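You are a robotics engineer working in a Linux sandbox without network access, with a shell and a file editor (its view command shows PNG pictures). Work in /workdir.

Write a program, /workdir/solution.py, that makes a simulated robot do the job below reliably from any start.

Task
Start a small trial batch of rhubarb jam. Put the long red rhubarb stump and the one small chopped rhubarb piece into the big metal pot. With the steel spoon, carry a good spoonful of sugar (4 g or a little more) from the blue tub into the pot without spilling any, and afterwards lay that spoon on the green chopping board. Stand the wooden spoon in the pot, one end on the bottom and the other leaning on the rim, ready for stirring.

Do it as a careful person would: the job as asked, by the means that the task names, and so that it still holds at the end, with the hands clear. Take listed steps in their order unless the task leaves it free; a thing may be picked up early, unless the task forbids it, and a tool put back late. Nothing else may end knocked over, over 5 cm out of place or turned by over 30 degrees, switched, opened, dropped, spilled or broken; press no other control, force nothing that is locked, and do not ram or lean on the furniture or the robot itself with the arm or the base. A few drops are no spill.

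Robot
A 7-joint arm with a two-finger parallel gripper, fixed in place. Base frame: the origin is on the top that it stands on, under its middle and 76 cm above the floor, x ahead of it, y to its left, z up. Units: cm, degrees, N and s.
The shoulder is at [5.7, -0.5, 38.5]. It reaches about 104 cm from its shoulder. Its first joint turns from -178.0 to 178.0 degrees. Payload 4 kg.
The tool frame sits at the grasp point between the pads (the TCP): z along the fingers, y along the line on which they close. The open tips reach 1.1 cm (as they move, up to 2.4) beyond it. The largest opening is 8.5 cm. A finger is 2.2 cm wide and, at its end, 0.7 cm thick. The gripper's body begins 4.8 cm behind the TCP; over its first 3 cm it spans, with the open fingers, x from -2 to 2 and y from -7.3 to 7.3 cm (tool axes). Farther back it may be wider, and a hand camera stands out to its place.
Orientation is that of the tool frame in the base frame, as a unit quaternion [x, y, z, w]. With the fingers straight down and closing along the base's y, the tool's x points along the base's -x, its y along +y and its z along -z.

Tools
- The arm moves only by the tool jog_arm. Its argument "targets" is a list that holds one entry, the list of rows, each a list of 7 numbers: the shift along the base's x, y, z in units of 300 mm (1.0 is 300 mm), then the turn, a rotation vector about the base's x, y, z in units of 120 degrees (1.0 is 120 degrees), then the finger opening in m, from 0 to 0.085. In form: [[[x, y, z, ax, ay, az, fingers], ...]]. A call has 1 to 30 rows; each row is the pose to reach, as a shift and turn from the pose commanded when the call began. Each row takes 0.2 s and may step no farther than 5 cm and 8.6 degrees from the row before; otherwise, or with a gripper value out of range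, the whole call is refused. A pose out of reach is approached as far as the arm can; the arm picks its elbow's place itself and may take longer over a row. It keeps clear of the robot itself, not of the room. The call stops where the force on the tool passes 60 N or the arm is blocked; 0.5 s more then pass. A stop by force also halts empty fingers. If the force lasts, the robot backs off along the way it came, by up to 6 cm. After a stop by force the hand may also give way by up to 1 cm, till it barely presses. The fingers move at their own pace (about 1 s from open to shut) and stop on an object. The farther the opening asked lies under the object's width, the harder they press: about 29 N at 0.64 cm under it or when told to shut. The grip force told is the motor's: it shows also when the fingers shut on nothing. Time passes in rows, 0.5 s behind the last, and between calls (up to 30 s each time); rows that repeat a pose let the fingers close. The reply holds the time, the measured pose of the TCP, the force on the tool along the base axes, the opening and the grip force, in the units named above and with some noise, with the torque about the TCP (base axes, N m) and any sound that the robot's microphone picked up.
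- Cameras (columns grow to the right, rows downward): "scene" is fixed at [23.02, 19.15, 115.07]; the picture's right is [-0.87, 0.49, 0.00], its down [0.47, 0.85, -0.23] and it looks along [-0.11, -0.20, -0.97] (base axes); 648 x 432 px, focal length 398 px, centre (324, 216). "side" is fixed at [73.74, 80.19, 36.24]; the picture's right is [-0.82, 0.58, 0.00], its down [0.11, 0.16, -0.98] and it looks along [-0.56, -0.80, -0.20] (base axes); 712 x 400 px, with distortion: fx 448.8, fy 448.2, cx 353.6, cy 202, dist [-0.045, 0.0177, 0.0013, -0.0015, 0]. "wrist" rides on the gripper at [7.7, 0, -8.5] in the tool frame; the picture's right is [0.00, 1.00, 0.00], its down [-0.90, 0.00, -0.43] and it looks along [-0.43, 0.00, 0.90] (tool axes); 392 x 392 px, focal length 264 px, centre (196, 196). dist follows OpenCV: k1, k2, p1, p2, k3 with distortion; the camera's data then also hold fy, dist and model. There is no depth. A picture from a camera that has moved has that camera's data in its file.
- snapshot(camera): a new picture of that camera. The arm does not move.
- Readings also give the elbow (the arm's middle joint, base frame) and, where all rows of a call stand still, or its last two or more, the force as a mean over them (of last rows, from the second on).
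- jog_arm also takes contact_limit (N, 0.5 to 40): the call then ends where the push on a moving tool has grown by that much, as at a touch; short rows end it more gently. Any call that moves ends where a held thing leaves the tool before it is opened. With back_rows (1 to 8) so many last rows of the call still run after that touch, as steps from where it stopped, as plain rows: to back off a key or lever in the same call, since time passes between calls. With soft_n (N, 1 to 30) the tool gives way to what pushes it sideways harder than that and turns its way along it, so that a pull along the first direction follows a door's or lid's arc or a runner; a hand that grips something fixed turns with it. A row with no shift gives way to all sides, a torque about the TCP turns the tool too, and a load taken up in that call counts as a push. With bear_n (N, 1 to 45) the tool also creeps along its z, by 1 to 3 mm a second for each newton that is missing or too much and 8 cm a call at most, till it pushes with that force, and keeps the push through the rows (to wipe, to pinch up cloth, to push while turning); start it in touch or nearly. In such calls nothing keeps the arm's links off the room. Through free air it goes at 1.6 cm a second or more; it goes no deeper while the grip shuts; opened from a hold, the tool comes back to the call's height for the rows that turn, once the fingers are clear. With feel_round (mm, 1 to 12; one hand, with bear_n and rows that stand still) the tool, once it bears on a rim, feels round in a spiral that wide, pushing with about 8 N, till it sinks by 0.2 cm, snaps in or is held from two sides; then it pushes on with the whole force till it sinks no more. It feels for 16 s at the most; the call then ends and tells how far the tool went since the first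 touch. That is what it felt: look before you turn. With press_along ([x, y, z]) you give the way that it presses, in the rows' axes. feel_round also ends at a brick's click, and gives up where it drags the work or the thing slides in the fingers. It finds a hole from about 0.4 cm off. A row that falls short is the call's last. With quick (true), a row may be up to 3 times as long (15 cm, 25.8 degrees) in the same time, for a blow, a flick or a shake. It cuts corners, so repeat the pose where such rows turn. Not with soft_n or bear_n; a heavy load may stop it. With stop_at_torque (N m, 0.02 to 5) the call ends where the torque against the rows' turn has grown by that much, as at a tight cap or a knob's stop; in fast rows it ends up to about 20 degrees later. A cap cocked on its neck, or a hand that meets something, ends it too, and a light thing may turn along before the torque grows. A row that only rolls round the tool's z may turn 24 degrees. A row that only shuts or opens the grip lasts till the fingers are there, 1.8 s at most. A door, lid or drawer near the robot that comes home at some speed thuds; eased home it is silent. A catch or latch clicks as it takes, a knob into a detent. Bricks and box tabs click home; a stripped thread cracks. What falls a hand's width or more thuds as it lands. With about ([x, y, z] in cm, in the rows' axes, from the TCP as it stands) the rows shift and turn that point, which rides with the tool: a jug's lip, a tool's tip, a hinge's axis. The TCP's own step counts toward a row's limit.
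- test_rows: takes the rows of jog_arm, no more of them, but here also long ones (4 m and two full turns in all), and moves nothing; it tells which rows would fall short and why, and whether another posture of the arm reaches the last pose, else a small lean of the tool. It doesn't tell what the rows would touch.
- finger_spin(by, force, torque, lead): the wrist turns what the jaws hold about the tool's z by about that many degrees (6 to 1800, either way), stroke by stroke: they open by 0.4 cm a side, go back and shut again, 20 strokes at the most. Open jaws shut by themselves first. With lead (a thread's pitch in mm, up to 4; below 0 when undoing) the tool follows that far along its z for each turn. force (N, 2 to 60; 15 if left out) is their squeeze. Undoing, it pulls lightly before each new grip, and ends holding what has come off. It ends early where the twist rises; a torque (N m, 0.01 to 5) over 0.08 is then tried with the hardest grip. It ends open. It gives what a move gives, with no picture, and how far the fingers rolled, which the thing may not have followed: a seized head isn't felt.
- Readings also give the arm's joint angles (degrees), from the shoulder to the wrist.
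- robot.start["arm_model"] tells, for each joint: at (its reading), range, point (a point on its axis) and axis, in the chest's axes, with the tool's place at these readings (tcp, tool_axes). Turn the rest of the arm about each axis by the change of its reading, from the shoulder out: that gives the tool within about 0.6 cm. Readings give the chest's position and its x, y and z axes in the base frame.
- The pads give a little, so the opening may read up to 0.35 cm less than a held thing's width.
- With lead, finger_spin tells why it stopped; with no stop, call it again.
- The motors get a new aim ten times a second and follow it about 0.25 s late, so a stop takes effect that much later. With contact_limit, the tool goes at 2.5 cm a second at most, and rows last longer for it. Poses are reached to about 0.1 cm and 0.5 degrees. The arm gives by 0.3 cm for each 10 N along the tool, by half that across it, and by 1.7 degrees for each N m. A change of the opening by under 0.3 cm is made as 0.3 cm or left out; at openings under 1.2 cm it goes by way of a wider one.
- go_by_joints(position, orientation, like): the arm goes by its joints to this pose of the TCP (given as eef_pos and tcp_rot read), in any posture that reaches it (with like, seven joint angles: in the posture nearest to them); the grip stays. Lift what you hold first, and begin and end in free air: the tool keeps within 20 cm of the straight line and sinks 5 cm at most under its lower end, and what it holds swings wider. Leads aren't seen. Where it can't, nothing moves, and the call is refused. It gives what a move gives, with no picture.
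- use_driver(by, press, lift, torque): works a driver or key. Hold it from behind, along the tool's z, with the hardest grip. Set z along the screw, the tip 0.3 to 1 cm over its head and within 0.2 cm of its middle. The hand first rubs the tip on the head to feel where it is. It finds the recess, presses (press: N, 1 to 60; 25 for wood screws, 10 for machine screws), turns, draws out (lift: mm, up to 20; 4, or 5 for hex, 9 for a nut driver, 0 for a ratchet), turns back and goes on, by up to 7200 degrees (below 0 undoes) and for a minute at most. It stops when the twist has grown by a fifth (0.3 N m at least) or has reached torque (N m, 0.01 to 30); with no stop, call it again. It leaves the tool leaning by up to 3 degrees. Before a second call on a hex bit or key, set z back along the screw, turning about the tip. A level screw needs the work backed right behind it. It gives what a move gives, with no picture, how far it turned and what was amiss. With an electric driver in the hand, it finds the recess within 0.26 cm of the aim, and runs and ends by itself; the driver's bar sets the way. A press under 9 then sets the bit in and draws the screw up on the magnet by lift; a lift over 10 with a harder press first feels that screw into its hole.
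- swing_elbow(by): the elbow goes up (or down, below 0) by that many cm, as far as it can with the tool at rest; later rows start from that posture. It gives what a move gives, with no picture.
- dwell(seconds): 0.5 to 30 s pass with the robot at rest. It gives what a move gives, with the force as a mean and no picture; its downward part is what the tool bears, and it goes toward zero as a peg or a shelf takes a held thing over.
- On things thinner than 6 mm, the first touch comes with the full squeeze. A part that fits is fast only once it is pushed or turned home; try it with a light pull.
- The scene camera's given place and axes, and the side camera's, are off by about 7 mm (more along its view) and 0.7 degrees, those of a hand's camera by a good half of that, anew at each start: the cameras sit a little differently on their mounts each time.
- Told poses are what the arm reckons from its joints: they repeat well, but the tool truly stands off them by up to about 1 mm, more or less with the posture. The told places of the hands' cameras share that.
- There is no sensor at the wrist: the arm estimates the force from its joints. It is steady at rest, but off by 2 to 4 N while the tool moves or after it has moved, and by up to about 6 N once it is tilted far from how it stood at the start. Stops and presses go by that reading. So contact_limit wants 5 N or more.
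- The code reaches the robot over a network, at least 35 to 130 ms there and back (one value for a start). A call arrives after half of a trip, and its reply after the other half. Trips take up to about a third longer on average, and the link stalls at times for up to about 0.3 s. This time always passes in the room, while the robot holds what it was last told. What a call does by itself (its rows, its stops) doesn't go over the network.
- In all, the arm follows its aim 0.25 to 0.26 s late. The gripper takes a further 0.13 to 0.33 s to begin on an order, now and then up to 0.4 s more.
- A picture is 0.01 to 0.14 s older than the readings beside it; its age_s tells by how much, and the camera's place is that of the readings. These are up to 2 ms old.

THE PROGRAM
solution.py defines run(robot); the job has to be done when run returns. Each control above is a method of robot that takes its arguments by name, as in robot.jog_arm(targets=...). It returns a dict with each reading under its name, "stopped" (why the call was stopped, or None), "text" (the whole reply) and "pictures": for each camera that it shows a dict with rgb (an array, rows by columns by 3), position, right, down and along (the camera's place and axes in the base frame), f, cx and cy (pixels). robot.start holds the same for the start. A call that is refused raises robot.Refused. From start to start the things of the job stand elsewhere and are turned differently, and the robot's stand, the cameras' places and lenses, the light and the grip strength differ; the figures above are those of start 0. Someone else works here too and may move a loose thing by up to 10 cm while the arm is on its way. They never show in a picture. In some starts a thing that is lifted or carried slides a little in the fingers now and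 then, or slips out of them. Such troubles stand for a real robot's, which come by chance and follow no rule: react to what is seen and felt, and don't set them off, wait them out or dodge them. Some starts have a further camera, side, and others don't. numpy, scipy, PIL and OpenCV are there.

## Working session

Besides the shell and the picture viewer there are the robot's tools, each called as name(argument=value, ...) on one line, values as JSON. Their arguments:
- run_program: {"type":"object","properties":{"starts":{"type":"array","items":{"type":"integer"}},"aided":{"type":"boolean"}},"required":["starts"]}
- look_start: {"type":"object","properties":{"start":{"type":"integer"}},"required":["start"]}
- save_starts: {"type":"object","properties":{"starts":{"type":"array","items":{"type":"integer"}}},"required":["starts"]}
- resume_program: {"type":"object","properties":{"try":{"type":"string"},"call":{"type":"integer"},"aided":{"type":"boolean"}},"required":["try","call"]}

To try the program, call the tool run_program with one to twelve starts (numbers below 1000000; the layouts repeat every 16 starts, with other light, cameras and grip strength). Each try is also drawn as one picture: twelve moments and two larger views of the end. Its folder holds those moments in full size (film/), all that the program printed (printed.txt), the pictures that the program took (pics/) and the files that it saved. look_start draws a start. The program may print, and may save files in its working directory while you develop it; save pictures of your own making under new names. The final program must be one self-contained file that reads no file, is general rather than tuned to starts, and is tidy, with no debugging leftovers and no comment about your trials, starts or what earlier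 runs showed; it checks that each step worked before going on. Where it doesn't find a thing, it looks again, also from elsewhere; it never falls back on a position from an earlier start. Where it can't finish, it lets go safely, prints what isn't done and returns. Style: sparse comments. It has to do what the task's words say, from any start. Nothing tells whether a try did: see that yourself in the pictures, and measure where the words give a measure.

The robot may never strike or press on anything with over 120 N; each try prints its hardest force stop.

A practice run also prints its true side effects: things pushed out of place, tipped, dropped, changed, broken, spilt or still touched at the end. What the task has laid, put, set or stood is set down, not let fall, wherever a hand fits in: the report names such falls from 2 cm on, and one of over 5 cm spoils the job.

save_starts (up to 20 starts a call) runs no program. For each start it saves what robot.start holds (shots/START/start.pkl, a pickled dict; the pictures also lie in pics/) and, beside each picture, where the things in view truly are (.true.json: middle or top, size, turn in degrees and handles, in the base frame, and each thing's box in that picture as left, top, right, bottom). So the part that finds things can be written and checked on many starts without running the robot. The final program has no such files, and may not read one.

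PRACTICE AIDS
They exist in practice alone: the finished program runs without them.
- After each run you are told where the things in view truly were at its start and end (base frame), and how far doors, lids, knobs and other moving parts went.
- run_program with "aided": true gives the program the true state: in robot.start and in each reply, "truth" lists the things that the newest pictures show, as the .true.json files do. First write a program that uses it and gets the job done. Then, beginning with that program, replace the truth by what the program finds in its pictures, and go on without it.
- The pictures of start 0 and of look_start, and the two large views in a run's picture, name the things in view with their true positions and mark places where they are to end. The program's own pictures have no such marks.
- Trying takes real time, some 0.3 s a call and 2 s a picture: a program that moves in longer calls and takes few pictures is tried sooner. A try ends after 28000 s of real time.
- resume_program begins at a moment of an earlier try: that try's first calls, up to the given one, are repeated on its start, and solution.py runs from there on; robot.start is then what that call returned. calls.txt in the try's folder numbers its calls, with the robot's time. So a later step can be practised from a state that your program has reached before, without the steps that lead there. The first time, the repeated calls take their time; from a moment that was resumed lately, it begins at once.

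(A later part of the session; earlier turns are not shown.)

```bash
cd /workdir && wc -l src/*.py && cat src/e_cook.py
```

```text
  146 src/a_geom.py
  324 src/b_plan.py
  140 src/c_view.py
  319 src/d_eyes.py
  521 src/e_cook.py
 1450 total


def grip(s, lean, flipped, clearance):
    """The hand in a lying thing's frame, its fingertips at s and that far above the support."""
    z = clearance + 1.1 * abs(np.sin(np.radians(lean)))
    return hand_at(s, 0, z, 180 * flipped, lean) @ shift(0, 0, -FINGER_REACH)


def way_down(hand):
    back = hand @ shift(0, 0, -14)
    return [raised(back, hand[2, 3] + TRAVEL_Z + 0.5 - back[2, 3]), hand @ shift(0, 0, -5), hand]


def head_of(hold):
    """The wooden spoon as a load, without the end of the handle that is to touch the rim."""
    balls = balls_of(WOOD, np.linalg.inv(hold))
    return balls[len(balls) // 3:]


def apart(A, B):
    return norm(A[:3, 3] - B[:3, 3]), abs(wrap(yaw_of(A) - yaw_of(B)))


def smooth(path, rows):
    marks = np.cumsum([0, *rows])
    return np.column_stack([np.interp(np.arange(marks[-1] + 1), marks, c) for c in np.transpose(path)])


def eased(A, B):
    """Poses from A to B that start and stop gently."""
    fine = between(A, B, 0.05, 0.15)[0]
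    share = (1 - np.cos(np.linspace(0, np.pi, len(fine) // 20 + 4)[1:])) / 2
    return fine[np.round(share * (len(fine) - 1)).astype(int)]


class Worker:
    """Looking, travelling, taking up and setting down."""

    def __init__(self, robot):
        self.room = Room()
        self.things = self.room.things
        self.arm = Arm(robot, self.room)
        self.planner = Planner(self.arm.kin, self.room)
        self.eyes = Eyes(robot, self.arm, self.room)
        self.origin, self.set_in_place = None, set()
        self.taken_from = {name: [] for name in SHAPES}

    def rank(self, options, gap=None, load=None, **how):
        load = self.arm.load if load is None else load
        return self.planner.rank(options, gap or self.arm.gap, self.arm.q, load, **how)

    def go(self, options, limit=np.inf, **how):
        """Travel to the first pose of the best workable option; gives its poses and its note."""
        barred, floor = [], TRAVEL_Z if self.room.clutter else SURVEY_Z
        for cost, keys, note, q in self.rank(options, **how):
            if cost > limit or len(barred) > 7:
                break
            if any(abs(q - other).max() < 30 for other in barred):
                continue
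            route = self.planner.route(self.arm.q, q, self.arm.gap, self.arm.load, floor)
            if route:
                self.arm.travel(route)
                return keys, note
            barred.append(q)
        raise NoWay("no clear way for the arm")

    def rise(self, height=TRAVEL_Z + 1):
        """Take the hand, and what it holds, up clear of everything."""
        here = self.arm.pose
        lift = height - self.planner.hand_clearance(here, self.arm.gap, self.arm.load, None)[1]
        if lift < 0.5:
            return
        ways = [(0, 0, 0)] + [(*(far * heading(a)), far / 5) for far in (4, 9) for a in range(0, 360, 45)]
        options = []
        for (x, y, cost), first in itertools.product(ways, (min(2.5, lift), min(7, lift))):
            options.append((cost, [raised(here, first), shift(x, y, first) @ here, shift(x, y, lift) @ here], None))
        ranked = self.rank(options, stay=True)
        self.arm.jog(ranked[0][1] if ranked else [raised(here, lift)], step=2)

    def view_from(self, point, height, baseline=0.0):
        """Take pictures of a point from that height: one, or three beside each other for depth."""
        options = []
        for yaw, tilt, extra in itertools.product(range(0, 360, 20), (0, 10, 20), (0, 6)):
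            T = hand_at(0, 0, height + extra, yaw, tilt + 17)
            eye = (T @ self.eyes.mount)[:3, 3]
            T[:2, 3] = point[:2] - eye[:2] - (eye[2] - point[2]) * np.tan(np.radians(tilt)) * heading(yaw)
            keys = [T @ shift(0, -baseline, 0), T, T @ shift(0.9 * baseline, 0, 0.43 * baseline)]
            options.append((abs(tilt - 10) / 12 + extra / 4, keys, None))
        keys, _ = self.go(options)
        views = [self.eyes.shoot()]
        for key in keys[1:] if baseline else []:
            self.arm.jog([key])
            views.append(self.eyes.shoot())
        return views

    def tour(self, centre, radius, bearings, height=SURVEY_Z + 8, baseline=0.0):
        """Views of places on a circle, leaving out those that the arm can't get to."""
        for bearing in bearings:
            with contextlib.suppress(NoWay):
                yield self.view_from(np.append(centre + radius * heading(bearing), 0), height, baseline)

    def survey(self):
        here = self.arm.pose
        out = here[:2, 3] - BASE_AXIS
        if here[2, 3] < SURVEY_Z and not self.room.clutter:
            top = shift(*out * min(0, 46 / norm(out) - 1), SURVEY_Z + 4 - here[2, 3]) @ here
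            lean = Rot.from_rotvec([out[1], -out[0], 0] / norm(out) * 12, degrees=True)
            top[:3, :3] = lean.as_matrix() @ top[:3, :3]
            self.arm.jog([raised(here, (top[2, 3] - here[2, 3]) / 2), top], step=4)
        groups = [*self.tour(BASE_AXIS, 62, (-30, 15, 55, 90), baseline=5),
                  *self.tour(BASE_AXIS, 38, (80, 30, -25), baseline=5)]
        if not groups:
            raise Setback("the table could not be looked over")
        views = sum(groups, [])
        self.eyes.calibrate(views)
        for name in (POT, TUB, BOARD, WOOD, STEEL):
            if not self.eyes.find(name, views):
                self.search(name)
        self.eyes.map_table(groups)

    def spot(self, name, views, near=None, reach=85):
        """Find a thing in the views; a doubtful match has to be borne out from close by."""
        if self.eyes.find(name, views, near, reach):
            return True
        place, value = self.eyes.hunch
        if value > 0.28 and self.room.clutter:
            with contextlib.suppress(NoWay):
                return self.eyes.find(name, views + self.view_from(place[:3, 3], 28, 5), place, 5)
        return False

    def search(self, name):
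        """Look for a thing around where it was last (rhubarb at first on the board), then all over the table."""
        self.room.lose(name)
        last = self.room.lost.get(name, self.things.get(BOARD))
        self.rise()
        if last is not None and self.room.clutter:
            for radius, bearings, height in ((0, [0], 30), (0, [0], 45), (20, range(0, 360, 60), 36)):
                for views in self.tour(last[:2, 3], radius, bearings, height):
                    if self.spot(name, views, last, 25 + radius):
                        return
        for radius, bearings in ((45, (80, 30, -20, -70)), (65, (-30, 15, 60)), (40, (105, 140, 175, -110))):
            for views in self.tour(BASE_AXIS, radius, bearings):
                if self.spot(name, views):
                    return
        raise Setback(f"the {name} is nowhere to be seen")

    def need(self, *names):
        for name in names:
            if name not in self.things:
                self.search(name)

    def recheck(self, name):
        """Look at a thing from here; gives how it stands off from what was thought, or None if that is much."""
        before, views = self.things[name], [self.eyes.shoot()]
        if not self.eyes.find(name, views, before, 13):
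            if self.arm.grams:
                raise Setback(f"the {name} is not in sight")
            self.search(name)
            return None
        after = self.things[name]
        far, turn = apart(before, after)
        if far > 1.2 or turn > (50 if name == PIECE else 8):
            return None
        return after @ np.linalg.inv(before)

    def approach(self, name, options, **how):
        """Go to where the best option begins and make sure that the thing is still where it was."""
        self.need(name)
        for _ in range(5):
            keys, note = self.go(list(options(self.things[name])), **how)
            correction = self.recheck(name)
            if correction is not None:
                return correction @ keys, note
        raise Setback(f"the {name} does not stay put")

    def take(self, name, grips, opening=None, limit=np.inf):
        opening, least, most = opening or GRASPS[name][0], *GRASPS[name][1:]
        self.arm.fingers(OPEN)
        keys, _ = self.approach(name, lambda T: [(cost, way_down(T @ g), None) for cost, g in grips],
                                gap=opening, ignore=name, limit=limit)
        self.arm.jog([keys[1]], gap=max(opening, 5.5))
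        correction = self.recheck(name)
        if correction is None:
            raise Setback(f"the {name} has been moved")
        _, above, hand = correction @ keys
        self.arm.jog([above], gap=opening)
        if self.arm.jog([hand], step=0.5, touch=7):
            short = norm(self.arm.pose[:3, 3] - hand[:3, 3])
            self.arm.jog([raised(self.arm.pose, 0.3)])
            if short > 0.7:
                self.room.lose(name)
                raise Setback(f"the fingers met something on the way to the {name}")
        self.arm.fingers(0)
        if not least < self.arm.gap < most:
            self.arm.fingers(opening)
            self.room.lose(name)
            raise Setback(f"the fingers missed the {name}")
        self.origin = self.things.pop(name)
        self.set_in_place.discard(name)
        self.taken_from[name].append(self.origin[:3, 3])
        in_hand = np.linalg.inv(self.arm.pose) @ self.origin
        in_hand[1, 3] = 0
        self.arm.held, self.arm.in_hand, self.arm.as_taken = name, in_hand, in_hand
        self.rise()

    def hand_for(self, pose):
        return pose @ np.linalg.inv(self.arm.in_hand)

    def reuse(self, name, place):
        """A cost for putting a thing back on a spot that it was taken up from, as after a fall."""
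        return sum(3 * max(0, 6.5 - norm(place[:3, 3] - spot)) for spot in self.taken_from[name])

    def set_down(self, keys):
        """Bring the held thing along the poses to rest at the last, and let go."""
        name = self.arm.held
        self.arm.jog(keys[:-1])
        if self.arm.jog(keys[-1:], step=0.5, turn=1.5, touch=6):
            if norm(self.arm.pose[:3, 3] - keys[-1][:3, 3]) > 2.2:
                self.arm.jog(keys[-2::-1])
                raise Setback(f"the {name} met something on its way down")
        self.things[name] = self.arm.pose @ self.arm.in_hand
        self.set_in_place.add(name)
        self.arm.held, self.arm.grams = None, 0
        self.arm.fingers(self.arm.released)

    def lay(self, places):
        """Lay the held thing at the best of (cost, pose)."""
        keys, _ = self.go([(cost, way_down(self.hand_for(raised(T, 0.05))), None) for cost, T in places],
                          gap=self.arm.released)
        self.set_down(keys)
        self.arm.jog(keys[-2::-1])

    def confirm(self, name, test, where):
        self.arm.fingers(OPEN)
        if not self.eyes.find(name, [self.eyes.shoot()], self.things[name], 8):
            self.search(name)
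        if not test(name):
            raise Setback(f"the {name} is not {where}")

    def let_go(self):
        """Put back whatever is still held."""
        if self.arm.held:
            places = [self.origin, *self.eyes.bare_places(self.arm.held, self.origin)]
            self.lay([(apart(T, self.origin) @ np.array([0.2, 0.02]), T) for T in places])

    def attempt(self, step, *arguments):
        """Try a step several times; when a trouble comes back, choose other ways and look over the table anew."""
        troubles, repeats = [], 0
        for _ in range(10):
            try:
                self.planner.whim = min(repeats, 3)
                self.rise()
                afresh = repeats == 2 and not self.arm.grams
                if afresh:
                    self.let_go()
                if not self.arm.held:
                    self.arm.fingers(OPEN)
                if afresh:
                    self.survey()
                step(*arguments)
                return True
            except Setback as trouble:
                print(f"setback: {trouble}")
                repeats = troubles.count(str(trouble))
                troubles.append(str(trouble))
        return False


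class Cook(Worker):
    def __init__(self, robot):
        super().__init__(robot)
        self.sugar_level, self.sugar_spot, self.poured = None, np.zeros(2), 0

    def take_rhubarb(self, name):
        """Take it across its length, or askew with wider fingers where there is no room for that."""
        def grips(skews):
            return [(abs(lean) / 8 + abs(skew) / 15, spin(2, side + skew) @ grip(0, lean, 0, 0)) for skew in skews
                    for side in range(0, 360, 90 if name == PIECE else 180) for lean in (0, 10, -10, 20, 30)]

        try:
            self.take(name, grips([0]))
        except NoWay:
            self.take(name, grips([-55, -40, -25, 25, 40, 55]), wider=2.0 if name == STUMP else 0.1)

    def add_rhubarb(self, name):
        if self.arm.held != name:
            self.need(POT, *(RHUBARB if name == STUMP else [name]))
            if self.room.in_pot(name) and name in self.set_in_place:
                return
            try:
                self.take_rhubarb(name)
            except NoWay:
                if not self.room.in_pot(name):
                    raise
                return print(f"the {name} fell into the pot and can't be reached to be set down properly")

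        def options(pot):
            outward = pot[:2, 3] - BASE_AXIS
            spare = pot[:2, 3] + 6.5 * outward / norm(outward)
            x, y, yaw = box(np.arange(-6, 6.1, 1.5), np.arange(-6, 6.1, 1.5), np.arange(0, 360, 20)).T
            for place in poses_of(pot[0, 3] + x, pot[1, 3] + y, POT_FLOOR + 0.05, yaw)[np.hypot(x, y) < 7]:
                crowding, hand = max(0, 11 - norm(place[:2, 3] - spare)) / 2, self.hand_for(place)
                yield crowding + self.reuse(name, place), [raised(hand, dz) for dz in (30, 18, 3, 0)], None

        keys, _ = self.approach(POT, options, gap=self.arm.released)
        self.set_down(keys)
        self.arm.jog(keys[-2::-1])
        self.confirm(name, self.room.in_pot, "in the pot")

    def ready_to_scoop(self):
        """Tells whether the steel spoon is held slantwise from behind and lies true in the fingers."""
        if self.arm.held != STEEL or self.arm.as_taken[0, 0] < 0 or self.arm.as_taken[2, 0] < 0.5:
            return False
        self.eyes.check_hold()
        hand = np.linalg.inv(self.arm.in_hand) @ shift(0, 0, FINGER_REACH)
        lean, roll = np.degrees(np.arcsin([hand[0, 2], hand[2, 1]]))
        return 24 < lean < 56 and abs(roll) < 9 and -5 < hand[0, 3] < 1.5

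    def fetch_spoon(self):
        """Take the steel spoon slantwise from behind, after laying it handier if that can't be done."""
        scooping = [(abs(lean - 40) / 8 + abs(s + 1.3), grip(s, lean, 0, 0.15))
                    for s in (-1.3, -2) for lean in (40, 35, 45)]
        if not self.arm.held:
            with contextlib.suppress(NoWay):
                return self.take(STEEL, scooping, limit=5)
            self.take_spoon_for(self.handy_places(self.things[STEEL], scooping[0][1]))
        self.lay(self.handy_places(self.origin, scooping[0][1]))
        self.take(STEEL, scooping)

    def handy_places(self, around, wanted):
        places = self.eyes.bare_places(STEEL, around)
        options = [(apart(T, around)[0] / 15, way_down(T @ wanted), k) for k, T in enumerate(places)]
        ranked = self.planner.rank(options, GRASPS[STEEL][0], self.arm.q, ignore=STEEL)
        return [(cost, places[k]) for k, cost in {k: cost for cost, _, k, _ in ranked[::-1]}.items()]

    def take_spoon_for(self, places):
        """Take the steel spoon in a grip that can lay it at one of the places."""
        grips = []
        for lean, flipped in itertools.product((-30, -15, 0, 15, 30, 45), (0, 1)):
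            hold = grip(-1, lean, flipped, 0.15)
            ranked = self.rank([(cost, way_down(T @ hold), None) for cost, T in places], GRASPS[STEEL][0],
                               balls_of(STEEL, np.linalg.inv(hold)), ignore=STEEL)
            grips += [(r[0] + abs(s) / 2, grip(s, lean, flipped, 0.15)) for r in ranked[:1] for s in (-1, 1, -3)]
        self.take(STEEL, grips)

    def spoon_path(self, origin, bearing, path):
        """Hand poses for the steel spoon's tip at (ahead, height, pitch) from a place."""
        return [self.hand_for(placed(*(origin + u * heading(bearing)), z, bearing, pitch) @ shift(-STEEL_TIP))
                for u, z, pitch in path]

    def dig(self, exit_pitch, high):
        z = self.sugar_level
        steeper = max(0, 5 * (9.5 - z))
        level = (2.5, 19.5 + 1.5 * high, 0)
        return np.array([level, (2, 18 + high, 22), (1, 17 + high / 2, 45), (-1.2, z + 1.5, 62 + steeper / 2),
                         (-0.3, z - 1.2, 58 + steeper), (2.1, z - 2.1, 50 + steeper),
                         (3.3, z - 1.8, exit_pitch + steeper), (3.3, z + 2.5, exit_pitch),
                         (3.1, 13.7 + high / 4, 30), (2.8, 16 + high, 14), level])

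    def settle(self, bearing, stroke):
        """Jiggle the spoon over the tub, so that no loose grain is left to fall on the way."""
        self.arm.send([shift(*stroke * k * heading(bearing + side), 0) @ self.arm.pose
                       for side in (0, 90) for k in (-1, 1, -1, 1, -1, 1, 0)])

    def pour_point(self):
        pot = self.things[POT][:2, 3]
        toward = self.things[STUMP][:2, 3] - pot if self.room.in_pot(STUMP) else np.zeros(2)
        return pot + toward * 2 / max(norm(toward), 2)

    def scoop(self):
        def options(tub):
            for bearing, high in itertools.product(range(0, 360, 15), (0, 8)):
                keys = self.spoon_path(tub[:2, 3], bearing, [(0, 25 + high, 0), *self.dig(EXIT_PITCH, high)])
                for turn in (0, -40, 40, -80, 80):
                    pouring = self.spoon_path(self.pour_point(), bearing + turn, POUR)
                    yield abs(turn) / 70 + high / 4, keys + pouring, (bearing, high)

        _, (bearing, high) = self.approach(TUB, options, ignore=TUB)
        exit_pitch = EXIT_PITCH
        for _ in range(4):
            if not self.ready_to_scoop():
                raise Setback("the steel spoon has slid in the fingers")
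            path = smooth(self.dig(exit_pitch, high), (5, 5, 6, 4, 5, 5, 10, 4, 5, 6))
            poses, in_hand = self.spoon_path(self.things[TUB][:2, 3], bearing, path), self.arm.in_hand
            self.arm.jog(poses[:1])
            self.arm.grams = 0.1
            self.arm.jog(poses[1:], turn=7)
            self.settle(bearing, 0.6 if high else 1.0)
            self.arm.grams = max(0.1, self.eyes.sugar_on_spoon())
            print(f"about {self.arm.grams:.1f} g of sugar on the spoon")
            if LEAST_SUGAR <= self.poured + self.arm.grams <= MOST_SUGAR:
                break
            if apart(in_hand, self.arm.in_hand)[0] < 0.5:
                exit_pitch += 5 if self.poured + self.arm.grams > MOST_SUGAR else -5

    def over_pot(self):
        """Carry the spoon level to above the pot; gives its bearing there."""
        for _ in range(4):
            now = yaw_of(self.arm.pose @ self.arm.in_hand)
            options = [(abs(turn) / 70, [self.arm.pose, *self.spoon_path(self.pour_point(), now + turn, POUR)],
                        now + turn) for turn in range(-90, 91, 10)]
            ranked = self.rank(options, stay=True, ignore=TUB)
            if not ranked:
                raise NoWay("no clear way to pour")
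            _, keys, bearing, _ = ranked[0]
            self.arm.jog(eased(self.arm.pose, keys[1]))
            if self.recheck(POT) is not None:
                return bearing
        raise Setback("the pot does not stay put")

    def pour(self):
        bearing, point, grams = self.over_pot(), self.pour_point(), self.arm.grams
        self.arm.jog(self.spoon_path(point, bearing, smooth(POUR, (10, 8, 10, 8))))
        self.poured, self.sugar_spot = self.poured + grams, point - self.things[POT][:2, 3]
        self.arm.send([raised(self.arm.pose, dz) for dz in (1.2, 0, 1.2, 0, 0, 0)])
        self.arm.jog(self.spoon_path(point, bearing, smooth(POUR[::-1], (5, 5, 4, 5))))
        left = self.eyes.sugar_on_spoon()
        self.arm.grams = min(left, grams) if left > 2 else 0
        self.poured -= self.arm.grams

    def add_sugar(self):
        self.need(POT, TUB)
        if self.sugar_level is None:
            self.sugar_level = self.eyes.sugar_level(self.view_from(self.things[TUB][:3, 3] + [0, 0, 10], 24, 2.5))
        if not self.arm.grams and self.poured < LEAST_SUGAR:
            for _ in range(3):
                if self.ready_to_scoop():
                    break
                self.fetch_spoon()
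            self.scoop()
        if self.arm.grams:
            self.pour()
        if self.arm.grams or self.poured < LEAST_SUGAR:
            raise Setback("there is not enough sugar in the pot yet")

    def lay_spoon(self):
        def places(board):
            for x, y, yaw in itertools.product((0, -3, 3, -5.5, 5.5), (0, -3, 3), range(0, 360, 15)):
                place = placed(x, y, BOARD_H + 0.05, yaw)
                margin = (BOARD_HALF - abs(balls_of(STEEL, place)[:, :2]).max(0)).min()
                if margin > 2:
                    yield (7 - margin) / 3 + np.hypot(x, y) / 6 + self.reuse(STEEL, board @ place), board @ place

        def options(board):
            return [(cost, way_down(self.hand_for(T)), None) for cost, T in places(board)]

        self.need(BOARD)
        if self.arm.held != STEEL:
            self.need(STEEL)
            if self.room.on_board(STEEL) and STEEL in self.set_in_place:
                return
            self.take_spoon_for(list(places(self.things[BOARD])))
        keys, _ = self.approach(BOARD, options, gap=self.arm.released)
        self.set_down(keys)
        self.arm.jog(keys[-2::-1])
        self.confirm(STEEL, self.room.on_board, "on the board")

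    def spoon_stands(self):
        """Look at the pot for the wooden spoon; tells whether it stands there head down."""
        self.rise(26)
        self.arm.fingers(OPEN)
        for height in (38, 50):
            pot = self.things[POT]
            views = self.view_from(pot[:3, 3] + [0, 0, 8], height)
            if self.eyes.find(POT, views, pot, 13) and self.eyes.find(WOOD, views, self.things.get(WOOD, pot), 35):
                return self.things[WOOD][2, 0] < -0.4
        self.room.lose(WOOD)
        return False

    def ways_to_stand(self, pot, hold):
        for bearing, out in itertools.product(range(0, 360, 15), (6.5, 5)):
            foot = out * heading(bearing)
            rest = leaning(pot, foot[None], np.array([bearing]))[0] @ shift(WOOD_TIP)
            keys = [raised(rest, dz) @ spin(1, more) @ shift(-WOOD_TIP) @ hold
                    for dz, more in ((23.5, 10), (3.5, 10), (0.3, 6), (-0.1, 0))]
            level = placed(*pot[:2, 3], 36, bearing) @ shift(-hold[0, 3], 0, 0) @ hold
            cost = (7 - norm(foot - self.sugar_spot)).clip(0) + (6.5 - out) / 3
            yield cost + self.reuse(WOOD, rest @ shift(-WOOD_TIP)), [level, *keys], None

    def take_wooden_spoon(self):
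        self.need(WOOD)
        grips = []
        for s, lean, flipped in itertools.product((-3, 1, -7), (0, 15, -15), (0, 1)):
            hold = grip(s, lean, flipped, -0.7 if self.room.in_pot(WOOD) else 0.05)
            ranked = self.rank(list(self.ways_to_stand(self.things[POT], hold)), 3, head_of(hold), ignore=WOOD)
            grips += [(r[0] + abs(lean) / 15 + abs(s + 3), hold) for r in ranked[:1]]
        self.take(WOOD, grips)

    def stand_spoon(self):
        self.need(POT)
        if self.arm.held != WOOD:
            stands = (WOOD not in self.things or self.room.in_pot(WOOD)) and self.spoon_stands()
            if stands and WOOD in self.set_in_place:
                return
            try:
                self.take_wooden_spoon()
            except NoWay:
                if not stands:
                    raise
                return print("the wooden spoon fell into the pot and can't be reached to be set down properly")
        hold = np.linalg.inv(self.arm.in_hand)
        keys, _ = self.approach(POT, lambda pot: self.ways_to_stand(pot, hold), gap=3, load=head_of(hold))
        self.set_down(keys)
        if not self.spoon_stands():
            raise Setback("the wooden spoon is not seen standing in the pot")


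def run(robot):
    cook = Cook(robot)
    steps = [("look over the table", cook.survey),
             ("put the rhubarb stump into the pot", cook.add_rhubarb, STUMP),
             ("put the rhubarb piece into the pot", cook.add_rhubarb, PIECE),
             ("carry a spoonful of sugar into the pot", cook.add_sugar),
             ("lay the steel spoon on the board", cook.lay_spoon),
             ("stand the wooden spoon in the pot", cook.stand_spoon)]
    for k, (title, *step) in enumerate(steps):
        if not cook.attempt(*step):
            cook.attempt(cook.let_go)
            print("not done:", "; ".join(rest[0] for rest in steps[k:]))
            return
        print("done:", title)
```

```bash
cd /workdir && cat src/a_geom.py src/b_plan.py
```

```text
"""Start a trial batch of rhubarb jam. Lengths are in cm, angles in degrees, poses are 4 x 4 matrices."""
import contextlib
import itertools
import time

import cv2
import numpy as np
from scipy import ndimage
from scipy.sparse.csgraph import connected_components
from scipy.spatial import cKDTree
from scipy.spatial.transform import Rotation as Rot

STUMP, PIECE, STEEL, WOOD = "rhubarb stump", "rhubarb piece", "steel spoon", "wooden spoon"
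POT, TUB, BOARD = "pot", "sugar tub", "chopping board"
HANDLES, TABLE, FLESH = "pot handles", "table", "cut face"
RHUBARB = (STUMP, PIECE)

POT_R, POT_LIP, POT_H, POT_FLOOR = 11.5, 12.05, 16.0, 0.5
TUB_R, TUB_LIP, TUB_H = 6.1, 6.33, 14.5
BOARD_H = 0.8
BOARD_HALF = np.array([14.9, 10.15])

# Outlines of the things as they lie: place along the length, half width, height of that edge.
SHAPES = {
    STUMP: np.array([[-3.8, 1.1, 1.0], [0, 1.1, 1.0], [3.8, 1.5, 1.0]]),
    PIECE: np.array([[-1.05, 0.95, 1.0], [1.05, 0.95, 1.0]]),
    STEEL: np.array([[-9.3, .3, .3], [-8.6, .64, .2], [-7, .65, .2], [-4.7, .59, .45], [-2, .46, .95],
                     [.5, .33, 1.45], [2.2, .29, 1.75], [3.35, .34, 1.55], [3.7, .77, 1.55], [4.1, 1.25, 1.5],
                     [4.6, 1.6, 1.5], [5.4, 1.88, 1.5], [6.3, 1.97, 1.5], [7.5, 1.74, 1.55], [8.5, 1.32, 1.55],
                     [9.1, .9, 1.55], [9.4, .5, 1.55]]),
    WOOD: np.array([[-14.95, .55, .6], [5.8, .55, .7], [7, 1.1, .9], [8.5, 2.05, 1.1], [10.8, 2.4, 1.2],
                    [13, 1.95, 1.3], [14.4, 1.1, 1.3], [14.95, .4, 1.3]]),
}
STEEL_TIP = np.array([9.45, 0, 1.15])
WOOD_TIP = np.array([14.8, 0, 0.8])

BASE_AXIS = np.array([6.0, 0.0])
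FINGER_REACH = 2.35
OPEN = 8.5
TRAVEL_Z = 18.0
SURVEY_Z = 56.0

# The fingers' opening on the way to a thing, and the least and most that they may read once they hold it.
GRASPS = {STUMP: (5.5, 1.2, 8.2), PIECE: (5.0, 1.2, 3.2), STEEL: (3.6, 0.35, 1.6), WOOD: (3.8, 0.6, 1.8)}
# The steel spoon's tip over the pot: ahead, height, pitch.
POUR = np.array([(0, 27, 0), (0, 17, 8), (0, 12, 30), (0, 11, 62), (-0.5, 11.5, 95)])
LEAST_SUGAR, MOST_SUGAR = 4.8, 9.0
EXIT_PITCH = 44


class Setback(Exception):
    """A step went wrong and may be tried again."""


class NoWay(Setback):
    """The arm can't get there."""


def shift(x, y=None, z=None):
    T = np.eye(4)
    T[:3, 3] = x if y is None else (x, y, z)
    return T


def spin(axis, deg):
    T = np.eye(4)
    i, j = (axis + 1) % 3, (axis + 2) % 3
    T[i, i] = T[j, j] = np.cos(np.radians(deg))
    T[j, i] = np.sin(np.radians(deg))
    T[i, j] = -T[j, i]
    return T


def placed(x, y, z, yaw=0.0, pitch=0.0):
    return shift(x, y, z) @ spin(2, yaw) @ spin(1, pitch)


def poses_of(x, y, z, yaw=0.0, pitch=0.0, roll=0.0):
    """Like placed, for arrays."""
    values = np.column_stack(np.broadcast_arrays(x, y, z, yaw, pitch, roll))
    T = np.tile(np.eye(4), (len(values), 1, 1))
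    T[:, :3, 3], T[:, :3, :3] = values[:, :3], Rot.from_euler("ZYX", values[:, 3:], degrees=True).as_matrix()
    return T


def hand_at(x, y, z, yaw, lean=0.0):
    """Fingers down with the camera on the side of yaw; lean swings the fingertips to that side."""
    return placed(x, y, z, yaw, -lean) @ spin(0, 180)


def raised(T, dz):
    return shift(0, 0, dz) @ T


def apply(T, pts):
    return pts @ np.swapaxes(T[..., :3, :3], -1, -2) + T[..., None, :3, 3]


def yaw_of(T):
    return np.degrees(np.arctan2(T[1, 0], T[0, 0]))


def heading(deg):
    return np.stack([np.cos(np.radians(deg)), np.sin(np.radians(deg))], -1)


def wrap(deg):
    return (deg + 180) % 360 - 180


def norm(v):
    return np.linalg.norm(v, axis=-1)


def between(A, B, step, turn):
    """Poses after A up to B, for one pair or a batch, in steps no longer than given."""
    A, B = A.reshape(-1, 4, 4), B.reshape(-1, 4, 4)
    move = B[:, :3, 3] - A[:, :3, 3]
    swing = Rot.from_matrix(B[:, :3, :3] @ A[:, :3, :3].transpose(0, 2, 1)).as_rotvec()
    n = int(np.ceil(max(norm(move).max() / step, np.degrees(norm(swing).max()) / turn, 1e-6)))
    out = np.repeat(A[:, None], n, 1)
    for k in range(n):
        out[:, k, :3, 3] += move * (k + 1) / n
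        out[:, k, :3, :3] = Rot.from_rotvec(swing * (k + 1) / n).as_matrix() @ A[:, :3, :3]
    return out


def section(name, s):
    shape = SHAPES[name]
    return np.interp(s, shape[:, 0], shape[:, 1]), np.interp(s, shape[:, 0], shape[:, 2])


def balls_of(name, T):
    """A thing at pose T as balls: x, y, z, radius."""
    half = SHAPES[name][-1, 0]
    s = np.linspace(0.7 - half, half - 0.7, int(half) + 2)
    width, height = section(name, s)
    return np.column_stack([apply(T, np.column_stack([s, 0 * s, height])), width])


def leaning(pot, feet, bearings):
    """Poses of the wooden spoon with its tip on the pot's bottom at feet and its handle on the rim."""
    past = (feet * heading(bearings)).sum(-1)
    run, rise = past + np.sqrt(POT_R ** 2 - norm(feet) ** 2 + past ** 2) - 0.3, POT_H - POT_FLOOR
    pitch = np.degrees(np.arctan2(rise, run) + np.arcsin(WOOD_TIP[2] / np.hypot(rise, run)))
    return poses_of(*(pot[:2, 3] + feet).T, POT_FLOOR, bearings, pitch) @ shift(-WOOD_TIP)


class Kinematics:
    def __init__(self, start):
        model = start["arm_model"]
        chest = np.array(start["chest axes"], float).T
        origin = np.array(start["chest position"], float)
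        self.zero = np.array(model["at"], float)
        self.limits = np.array(model["range"], float)
        self.points = np.array(model["point"], float) @ chest.T + origin
        axes = np.array(model["axis"], float) @ chest.T
        self.axes = axes / norm(axes)[:, None]
        self.tcp = chest @ np.array(model["tcp"], float) + origin
        self.tool = Rot.from_matrix(chest @ np.array(model["tool_axes"], float).T).as_matrix()
        self.cross = np.array([[[0, -z, y], [z, 0, -x], [-y, x, 0]] for x, y, z in self.axes])

    def forward(self, q):
        """Joint points, joint axes and tool pose for each posture."""
        a = np.radians(np.reshape(q, (-1, 7)) - self.zero)[..., None, None]
        turns = np.eye(3) + np.sin(a) * self.cross + (1 - np.cos(a)) * (self.cross @ self.cross)
        T = np.tile(np.eye(4), (len(a), 1, 1))
        R, t = T[:, :3, :3], T[:, :3, 3]
        points, axes = np.empty((2, len(a), 7, 3))
        for j in range(7):
            points[:, j], axes[:, j] = R @ self.points[j] + t, R @ self.axes[j]
            R = R @ turns[:, j]
            t = points[:, j] - R @ self.points[j]
        T[:, :3, :3], T[:, :3, 3] = R @ self.tool, R @ self.tcp + t
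        return points, axes, T

    def solve(self, q, goal, rounds):
        """Least joint motion toward the goals; also tells which were reached."""
        for _ in range(rounds):
            points, axes, T = self.forward(q)
            swing = Rot.from_matrix(goal[:, :3, :3] @ T[:, :3, :3].transpose(0, 2, 1)).as_rotvec()
            error = np.hstack([(goal[:, :3, 3] - T[:, :3, 3]) / 30, swing])
            J = np.concatenate([np.cross(axes, T[:, None, :3, 3] - points) / 30, axes], 2)
            step = J @ np.linalg.solve(J.transpose(0, 2, 1) @ J + 1e-4 * np.eye(6), error[..., None])
            q = q + np.degrees(step[..., 0]).clip(-25, 25)
        return q, norm(error) < 0.03

    def postures(self, goals):
        """Postures for each goal over a fan of elbow places, with the index of their goal."""
        shoulder, elbow, wrist = self.points[[1, 3, 5]]
        upper, fore = norm(elbow - shoulder), norm(wrist - elbow)
        swings = np.radians([-60, -40, -20, 0, 20, 40, 60])
        index = np.repeat(np.arange(len(goals)), len(swings))
        swing = np.tile(swings, len(goals))[:, None]
        G = goals[index]
        reach = G[:, :3, 3] - G[:, :3, 2] * norm(self.tcp - wrist) - (*BASE_AXIS, shoulder[2])
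        span = norm(reach).clip(upper - fore + 1, upper + fore - 0.1)[:, None]
        along = reach / norm(reach)[:, None]
        side = np.cross(along, [1e-6, 0, 1])
        side /= norm(side)[:, None]
        near = (upper ** 2 - fore ** 2 + span ** 2) / (2 * span)
        out = np.cos(swing) * np.cross(side, along) + np.sin(swing) * side
        arm = near * along + np.sqrt(upper ** 2 - near ** 2) * out
        q1, q2 = np.arctan2(arm[:, 1], arm[:, 0]), np.arccos(arm[:, 2] / upper)
        lower = Rot.from_euler("ZY", np.column_stack([q1, q2])).inv().apply(span * along - arm)
        q3, q4 = np.arctan2(lower[:, 1], lower[:, 0]), np.arccos((lower[:, 2] / fore).clip(-1, 1))
        R = (Rot.from_euler("ZY", np.column_stack([q1, q2])) * Rot.from_euler("ZY", np.column_stack([q3, q4])))
        W = R.inv().as_matrix() @ G[:, :3, :3] @ spin(2, 180)[:3, :3]
        q5, q6 = np.arctan2(W[:, 1, 2], W[:, 0, 2]), np.arccos(W[:, 2, 2].clip(-1, 1))
        q7 = np.arctan2(W[:, 2, 1], -W[:, 2, 0])
        q = np.degrees(np.column_stack([q1, q2, -q3, q4, -q5, q6, -q7]))
        q = np.vstack([q, q * [1, -1, 1, 1, 1, 1, 1] + [180, 0, 180, 0, 0, 0, 0]])
        q = wrap(np.vstack([q, q * [1, 1, 1, 1, 1, -1, 1] + [0, 0, 0, 0, 180, 0, 180]]))
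        index = np.tile(index, 4)
        keep = (abs(q[:, 2]) < 110) & (abs(q[:, 4]) < 110) & (self.slack(q) > 0)
        if not keep.any():
            return q[keep], index[keep]
        q, reached = self.solve(q[keep], goals[index[keep]], 5)
        return q[reached], index[keep][reached]

    def slack(self, q):
        room = np.minimum(q - self.limits[:, 0], self.limits[:, 1] - q)
        return (room * [1, 1, 1, 5, 1, 1, 1]).min(-1)


def hand_balls(gap):
    """The hand's body and its fingertips as balls in the tool frame."""
    body = [(0, 0, -31, 6.3), (0, 0, -26, 5), (0, 0, -21, 4.4), (0, 0, -16.5, 4.4), (0, 0, -12, 4.2),
            (0, 0, -7.8, 3.2), (8.1, 0, -9.7, 2), (5, 0, -11.2, 1.3), (5.6, 0, -15.5, 2.3), (-4.1, 0, -10.2, 2.4)]
    tips = []
    for s in (-1, 1):
        body += [(5.6, 3 * s, -15.5, 2.3), (0, 3.5 * s, -9, 2.2), (0, s * (4.1 + 0.15 * gap), -6.7, 2.2),
                 (0, s * (gap / 2 + 1.7), -3.4, 2)]
        tips += [(x, s * (gap / 2 + 0.5), z, 0.8) for x in (-0.5, 0.5) for z in (-0.5, 1.6)]
    return np.array(body, float), np.array(tips, float)


class Room:
    """Distances to the robot's own stand and to what has been seen on the table."""

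    def __init__(self):
        self.things, self.lost = {}, {}
        self.clutter = None

    def lose(self, name):
        if name in self.things:
            self.lost[name] = self.things.pop(name)

    def put(self, name, T):
        if name == POT and POT in self.things:
            for content in [other for other in SHAPES if self.in_pot(other)]:
                self.things[content] = shift(T[:3, 3] - self.things[POT][:3, 3]) @ self.things[content]
        self.things[name] = T

    def in_pot(self, name):
        return name in self.things and norm(self.things[name][:2, 3] - self.things[POT][:2, 3]) < POT_R

    def on_board(self, name):
        balls = balls_of(name, np.linalg.inv(self.things[BOARD]) @ self.things[name])
        return bool((abs(balls[:, :2]) < BOARD_HALF).all())

    @staticmethod
    def post(p, xy, radius, low, high):
        out = np.stack([norm(p[..., :2] - xy) - radius, np.maximum(low - p[..., 2], p[..., 2] - high)])
        return np.hypot(*out.clip(0)) + out.max(0).clip(None, 0)

    def to_stand(self, p):
        plate = abs(p - [0.95, 4.3, 8.4]) - [10.7, 17.6, 1.7]
        return np.min([norm(plate.clip(0)) + plate.max(-1).clip(None, 0), self.post(p, (0, 0), 11, -5, 7),
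                       self.post(p, (-6, 16.5), 3, 7, 80), self.post(p, (-4, 16.5), 9, 73, 100)], 0)

    def to_column(self, p):
        return np.minimum(self.post(p, BASE_AXIS, 5.5, 7, 30), self.post(p, BASE_AXIS, 7, 27, 44))

    def to_all(self, p, ignore):
        d = [self.to_stand(p)]
        for name, T in self.things.items():
            if name == ignore or name == BOARD:
                continue
            if name in (POT, TUB):
                radius, height, taper = (POT_R, POT_H, 0) if name == POT else (TUB_R, TUB_H, 0.1)
                wall = radius - taper * (height - p[..., 2]).clip(0)
                d.append(np.hypot(norm(p[..., :2] - T[:2, 3]) - wall, (p[..., 2] - height).clip(0)) - 0.15)
            if name == POT:
                local = abs(apply(np.linalg.inv(T), p.reshape(-1, 3)).reshape(p.shape) - [0, 0, 14.6])
                d.append(norm((abs(local - [14.3, 0, 0]) - [2.7, 5, 1]).clip(0)))
            if name in SHAPES:
                balls = balls_of(name, T)
                far, which = cKDTree(balls[:, :3]).query(p)
                d.append(far - balls[which, 3])
        if self.clutter is not None:
            d.append(self.clutter.query(p, distance_upper_bound=14)[0] - 1.0)
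        return np.min(d, 0)


class Planner:
    MARGIN = 1.0

    def __init__(self, kin, room):
        self.kin, self.room = kin, room
        self.rng = np.random.default_rng(0)
        self.whim = 0.0

    def hand_clearance(self, T, gap, load, ignore):
        body, tips = hand_balls(gap)
        tips = tips if load is None else np.vstack([tips, load])
        balls = np.vstack([body, tips])
        p = apply(T, balls[:, :3])
        d = np.minimum(self.room.to_all(p, ignore), self.room.to_column(p)) - balls[:, 3]
        above = p[..., 2] - balls[:, 3]
        n = len(body)
        return np.minimum(np.minimum(d, above)[..., :n].min(-1), d[..., n:].min(-1) + 0.7), above.min(-1)

    def arm_clearance(self, points):
        shoulder, elbow, wrist = points[:, 1, None], points[:, 3, None], points[:, 5, None]
        upper = shoulder + np.linspace(0.25, 1, 6)[:, None] * (elbow - shoulder)
        fore = elbow + np.linspace(0.2, 0.8, 4)[:, None] * (wrist - elbow)
        p = np.concatenate([upper, fore], 1)
        radius = np.array([5.2, 5, 5, 5, 5.5, 7, 5.5, 5, 4.8, 5])
        return (np.minimum(self.room.to_all(p, None), p[..., 2]) - radius).min(-1)

    def rank(self, options, gap, now, load=None, ignore=None, stay=False, most=250):
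        """Options are (cost, key poses, note). Gives the workable ones, best first, as
        (cost, key poses, note, first posture); with stay they have to start from the posture now."""
        if not options:
            return []
        keys = np.array([o[1] for o in options])
        cost = np.array([o[0] for o in options]) + self.whim * self.rng.uniform(-1, 1, len(options))
        live = np.flatnonzero(self.hand_clearance(keys, gap, load, ignore)[0].min(1) > self.MARGIN)
        if not len(live):
            return []
        keys = keys[live]
        poses = np.concatenate([keys[:, :1]] + [between(keys[:, k], keys[:, k + 1], 3, 10)
                                                for k in range(keys.shape[1] - 1)], 1)
        clear = self.hand_clearance(poses, gap, load, ignore)[0]
        cost = cost[live] + 1.5 * (4 - clear).clip(0).mean(1) + 0.5 * (4 - clear.min(1)).clip(0)
        cost[clear.min(1) <= self.MARGIN] = np.inf
        order = np.argsort(cost)[:np.isfinite(cost).sum()]
        for first in range(0, len(order), most):
            batch = order[first:first + most]
            if stay:
                start, which = np.tile(now, (len(batch), 1)), np.arange(len(batch))
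            else:
                start, which = self.kin.postures(poses[batch, 0])
            which = batch[which]
            total = cost[which] + self.follow(start, poses, which)
            total += (abs(start - now) * [1, 1, 0.7, 1, 0.5, 0.7, 0.5]).sum(1) / 200
            ranked = [(total[i], keys[which[i]], options[live[which[i]]][2], start[i])
                      for i in np.argsort(total)[:np.isfinite(total).sum()]]
            if ranked:
                return ranked
        return []

    def follow(self, q, poses, which):
        """What it costs each posture to follow its poses; infinite where it can't."""
        cost = np.full(len(q), np.inf)
        live, worst = np.arange(len(q)), np.zeros(len(q))
        for k in range(poses.shape[1]):
            if not len(live):
                return cost
            new, reached = self.kin.solve(q, poses[which[live], k], 3)
            points = self.kin.forward(new)[0]
            slack, clear = self.kin.slack(new), self.arm_clearance(points)
            behind = (-12 - points[:, 3, 0]).clip(0) / 3
            strain = (25 - slack).clip(0) / 12 + (5 - clear).clip(0) / 2 + (new[:, [2, 4]] ** 2).sum(1) / 9000 + behind
            good = reached & (slack > 5) & (clear > self.MARGIN) & (abs(new - q).max(1) < 32)
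            q, live, worst = new[good], live[good], np.maximum(worst, strain)[good]
        cost[live] = worst
        return cost

    def route(self, start, goal, gap, load, floor):
        """Postures to pass on straight lines in joint space, or None."""
        def judge(q):
            points, _, T = self.kin.forward(q)
            clear, low = self.hand_clearance(T, gap, load, None)
            return np.minimum(clear, self.arm_clearance(points)), low, -T[:, 2, 2], T[:, :3, 3]

        clear, low, upright, ends = judge(np.array([start, goal]))
        floor = min(low.min() - 0.5, floor)

        def free(a, b, margin):
            q = np.linspace(a, b, int(abs(b - a).max() / 4) + 2)
            c, z, up, tcp = judge(q)
            need = np.minimum(margin, (clear - 0.3 + 0.2 * norm(tcp[:, None] - ends)).min(1))
            return bool(((c > need) & (z > floor) & (up > upright.min() - 0.25)).all())

        for margin, spread, count in ((3.5, 12, 1), (3.5, 25, 1), (3.5, 25, 2), (1.5, 20, 1), (1.5, 35, 2)):
            if free(start, goal, margin):
                return [goal]
            share = np.sort(self.rng.uniform(0.1, 0.9, (300, count, 1)), 1)
            vias = start + share * (goal - start) + self.rng.normal(0, spread, (300, count, 7))
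            c, z, _, _ = judge(vias)
            good = ((c > margin) & (z > floor)).reshape(300, count) & (self.kin.slack(vias) > 5)
            routes = [np.vstack([start, v, goal]) for v in vias[good.all(1)]]
            routes.sort(key=lambda r: norm(np.diff(judge(r)[3], axis=0)).sum() + norm(np.diff(r, axis=0)).sum() / 4)
            for r in routes[:40]:
                if all(free(a, b, margin) for a, b in zip(r, r[1:])):
                    return list(r[1:])
        return None


class Arm:
    def __init__(self, robot, room):
        self.robot, self.room = robot, room
        self.kin = Kinematics(robot.start)
        self.aim = OPEN
        self.held = self.in_hand = self.as_taken = None
        self.grams = 0
        self.note(robot.start)

    def note(self, reply):
        self.pose = shift(np.array(reply["eef_pos"], float))
        self.pose[:3, :3] = Rot.from_quat(reply["tcp_rot"]).as_matrix()
        self.q = np.array(reply["joint angles"], float)
        self.gap = reply["finger_gap"]
        self.stopped = reply["stopped"]
        if self.held and self.gap < 0.25:
            name, self.held, self.grams = self.held, None, 0
            self.room.lost[name] = self.pose @ self.in_hand
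            raise Setback(f"the {name} slipped out of the fingers")

    def call(self, control, **arguments):
        try:
            self.note(control(**arguments))
        except self.robot.Refused as refusal:
            raise Setback(f"a move was refused: {refusal}")

    @property
    def load(self):
        return balls_of(self.held, self.in_hand) if self.held else None

    @property
    def released(self):
        return min(OPEN, self.gap + 1.8)

    def send(self, poses, **options):
        rows = [[*(T[:3, 3] - self.pose[:3, 3]) / 30,
                 *Rot.from_matrix(T[:3, :3] @ self.pose[:3, :3].T).as_rotvec(degrees=True) / 120,
                 self.aim / 100] for T in poses]
        self.call(self.robot.jog_arm, targets=[np.array(rows).tolist()], **options)

    def jog(self, keys, step=2.5, turn=6.0, touch=None, gap=None):
        """Follow key poses. With touch (N) a contact ends the move; tells whether one did."""
        self.aim = gap or self.aim
        keys = [self.pose, *keys]
        poses = np.concatenate([between(a, b, step, turn)[0] for a, b in zip(keys, keys[1:])])
        for part in np.array_split(poses, -(-len(poses) // 30)):
            self.send(part, **({"contact_limit": touch} if touch else {}))
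            if self.stopped and touch:
                return True
            if self.stopped:
                raise Setback(f"the arm was stopped: {self.stopped}")
            if norm(self.pose[:3, 3] - part[-1][:3, 3]) > 1.0:
                raise Setback("the arm fell short of its aim")
        return False

    def fingers(self, gap):
        if gap != self.aim:
            self.aim = gap
            self.send([self.pose] * 3)

    def travel(self, route):
        for a, b in zip([self.q, *route], route):
            legs = int(np.ceil((abs(b - a) / [45, 45, 60, 45, 60, 45, 120]).max()))
            for q in np.linspace(a, b, legs + 1)[1:]:
                T = self.kin.forward(q)[2][0]
                self.call(self.robot.go_by_joints, position=T[:3, 3].tolist(), like=q.tolist(),
                          orientation=Rot.from_matrix(T[:3, :3]).as_quat().tolist())
                if self.stopped:
                    raise Setback(f"the arm was stopped: {self.stopped}")
```

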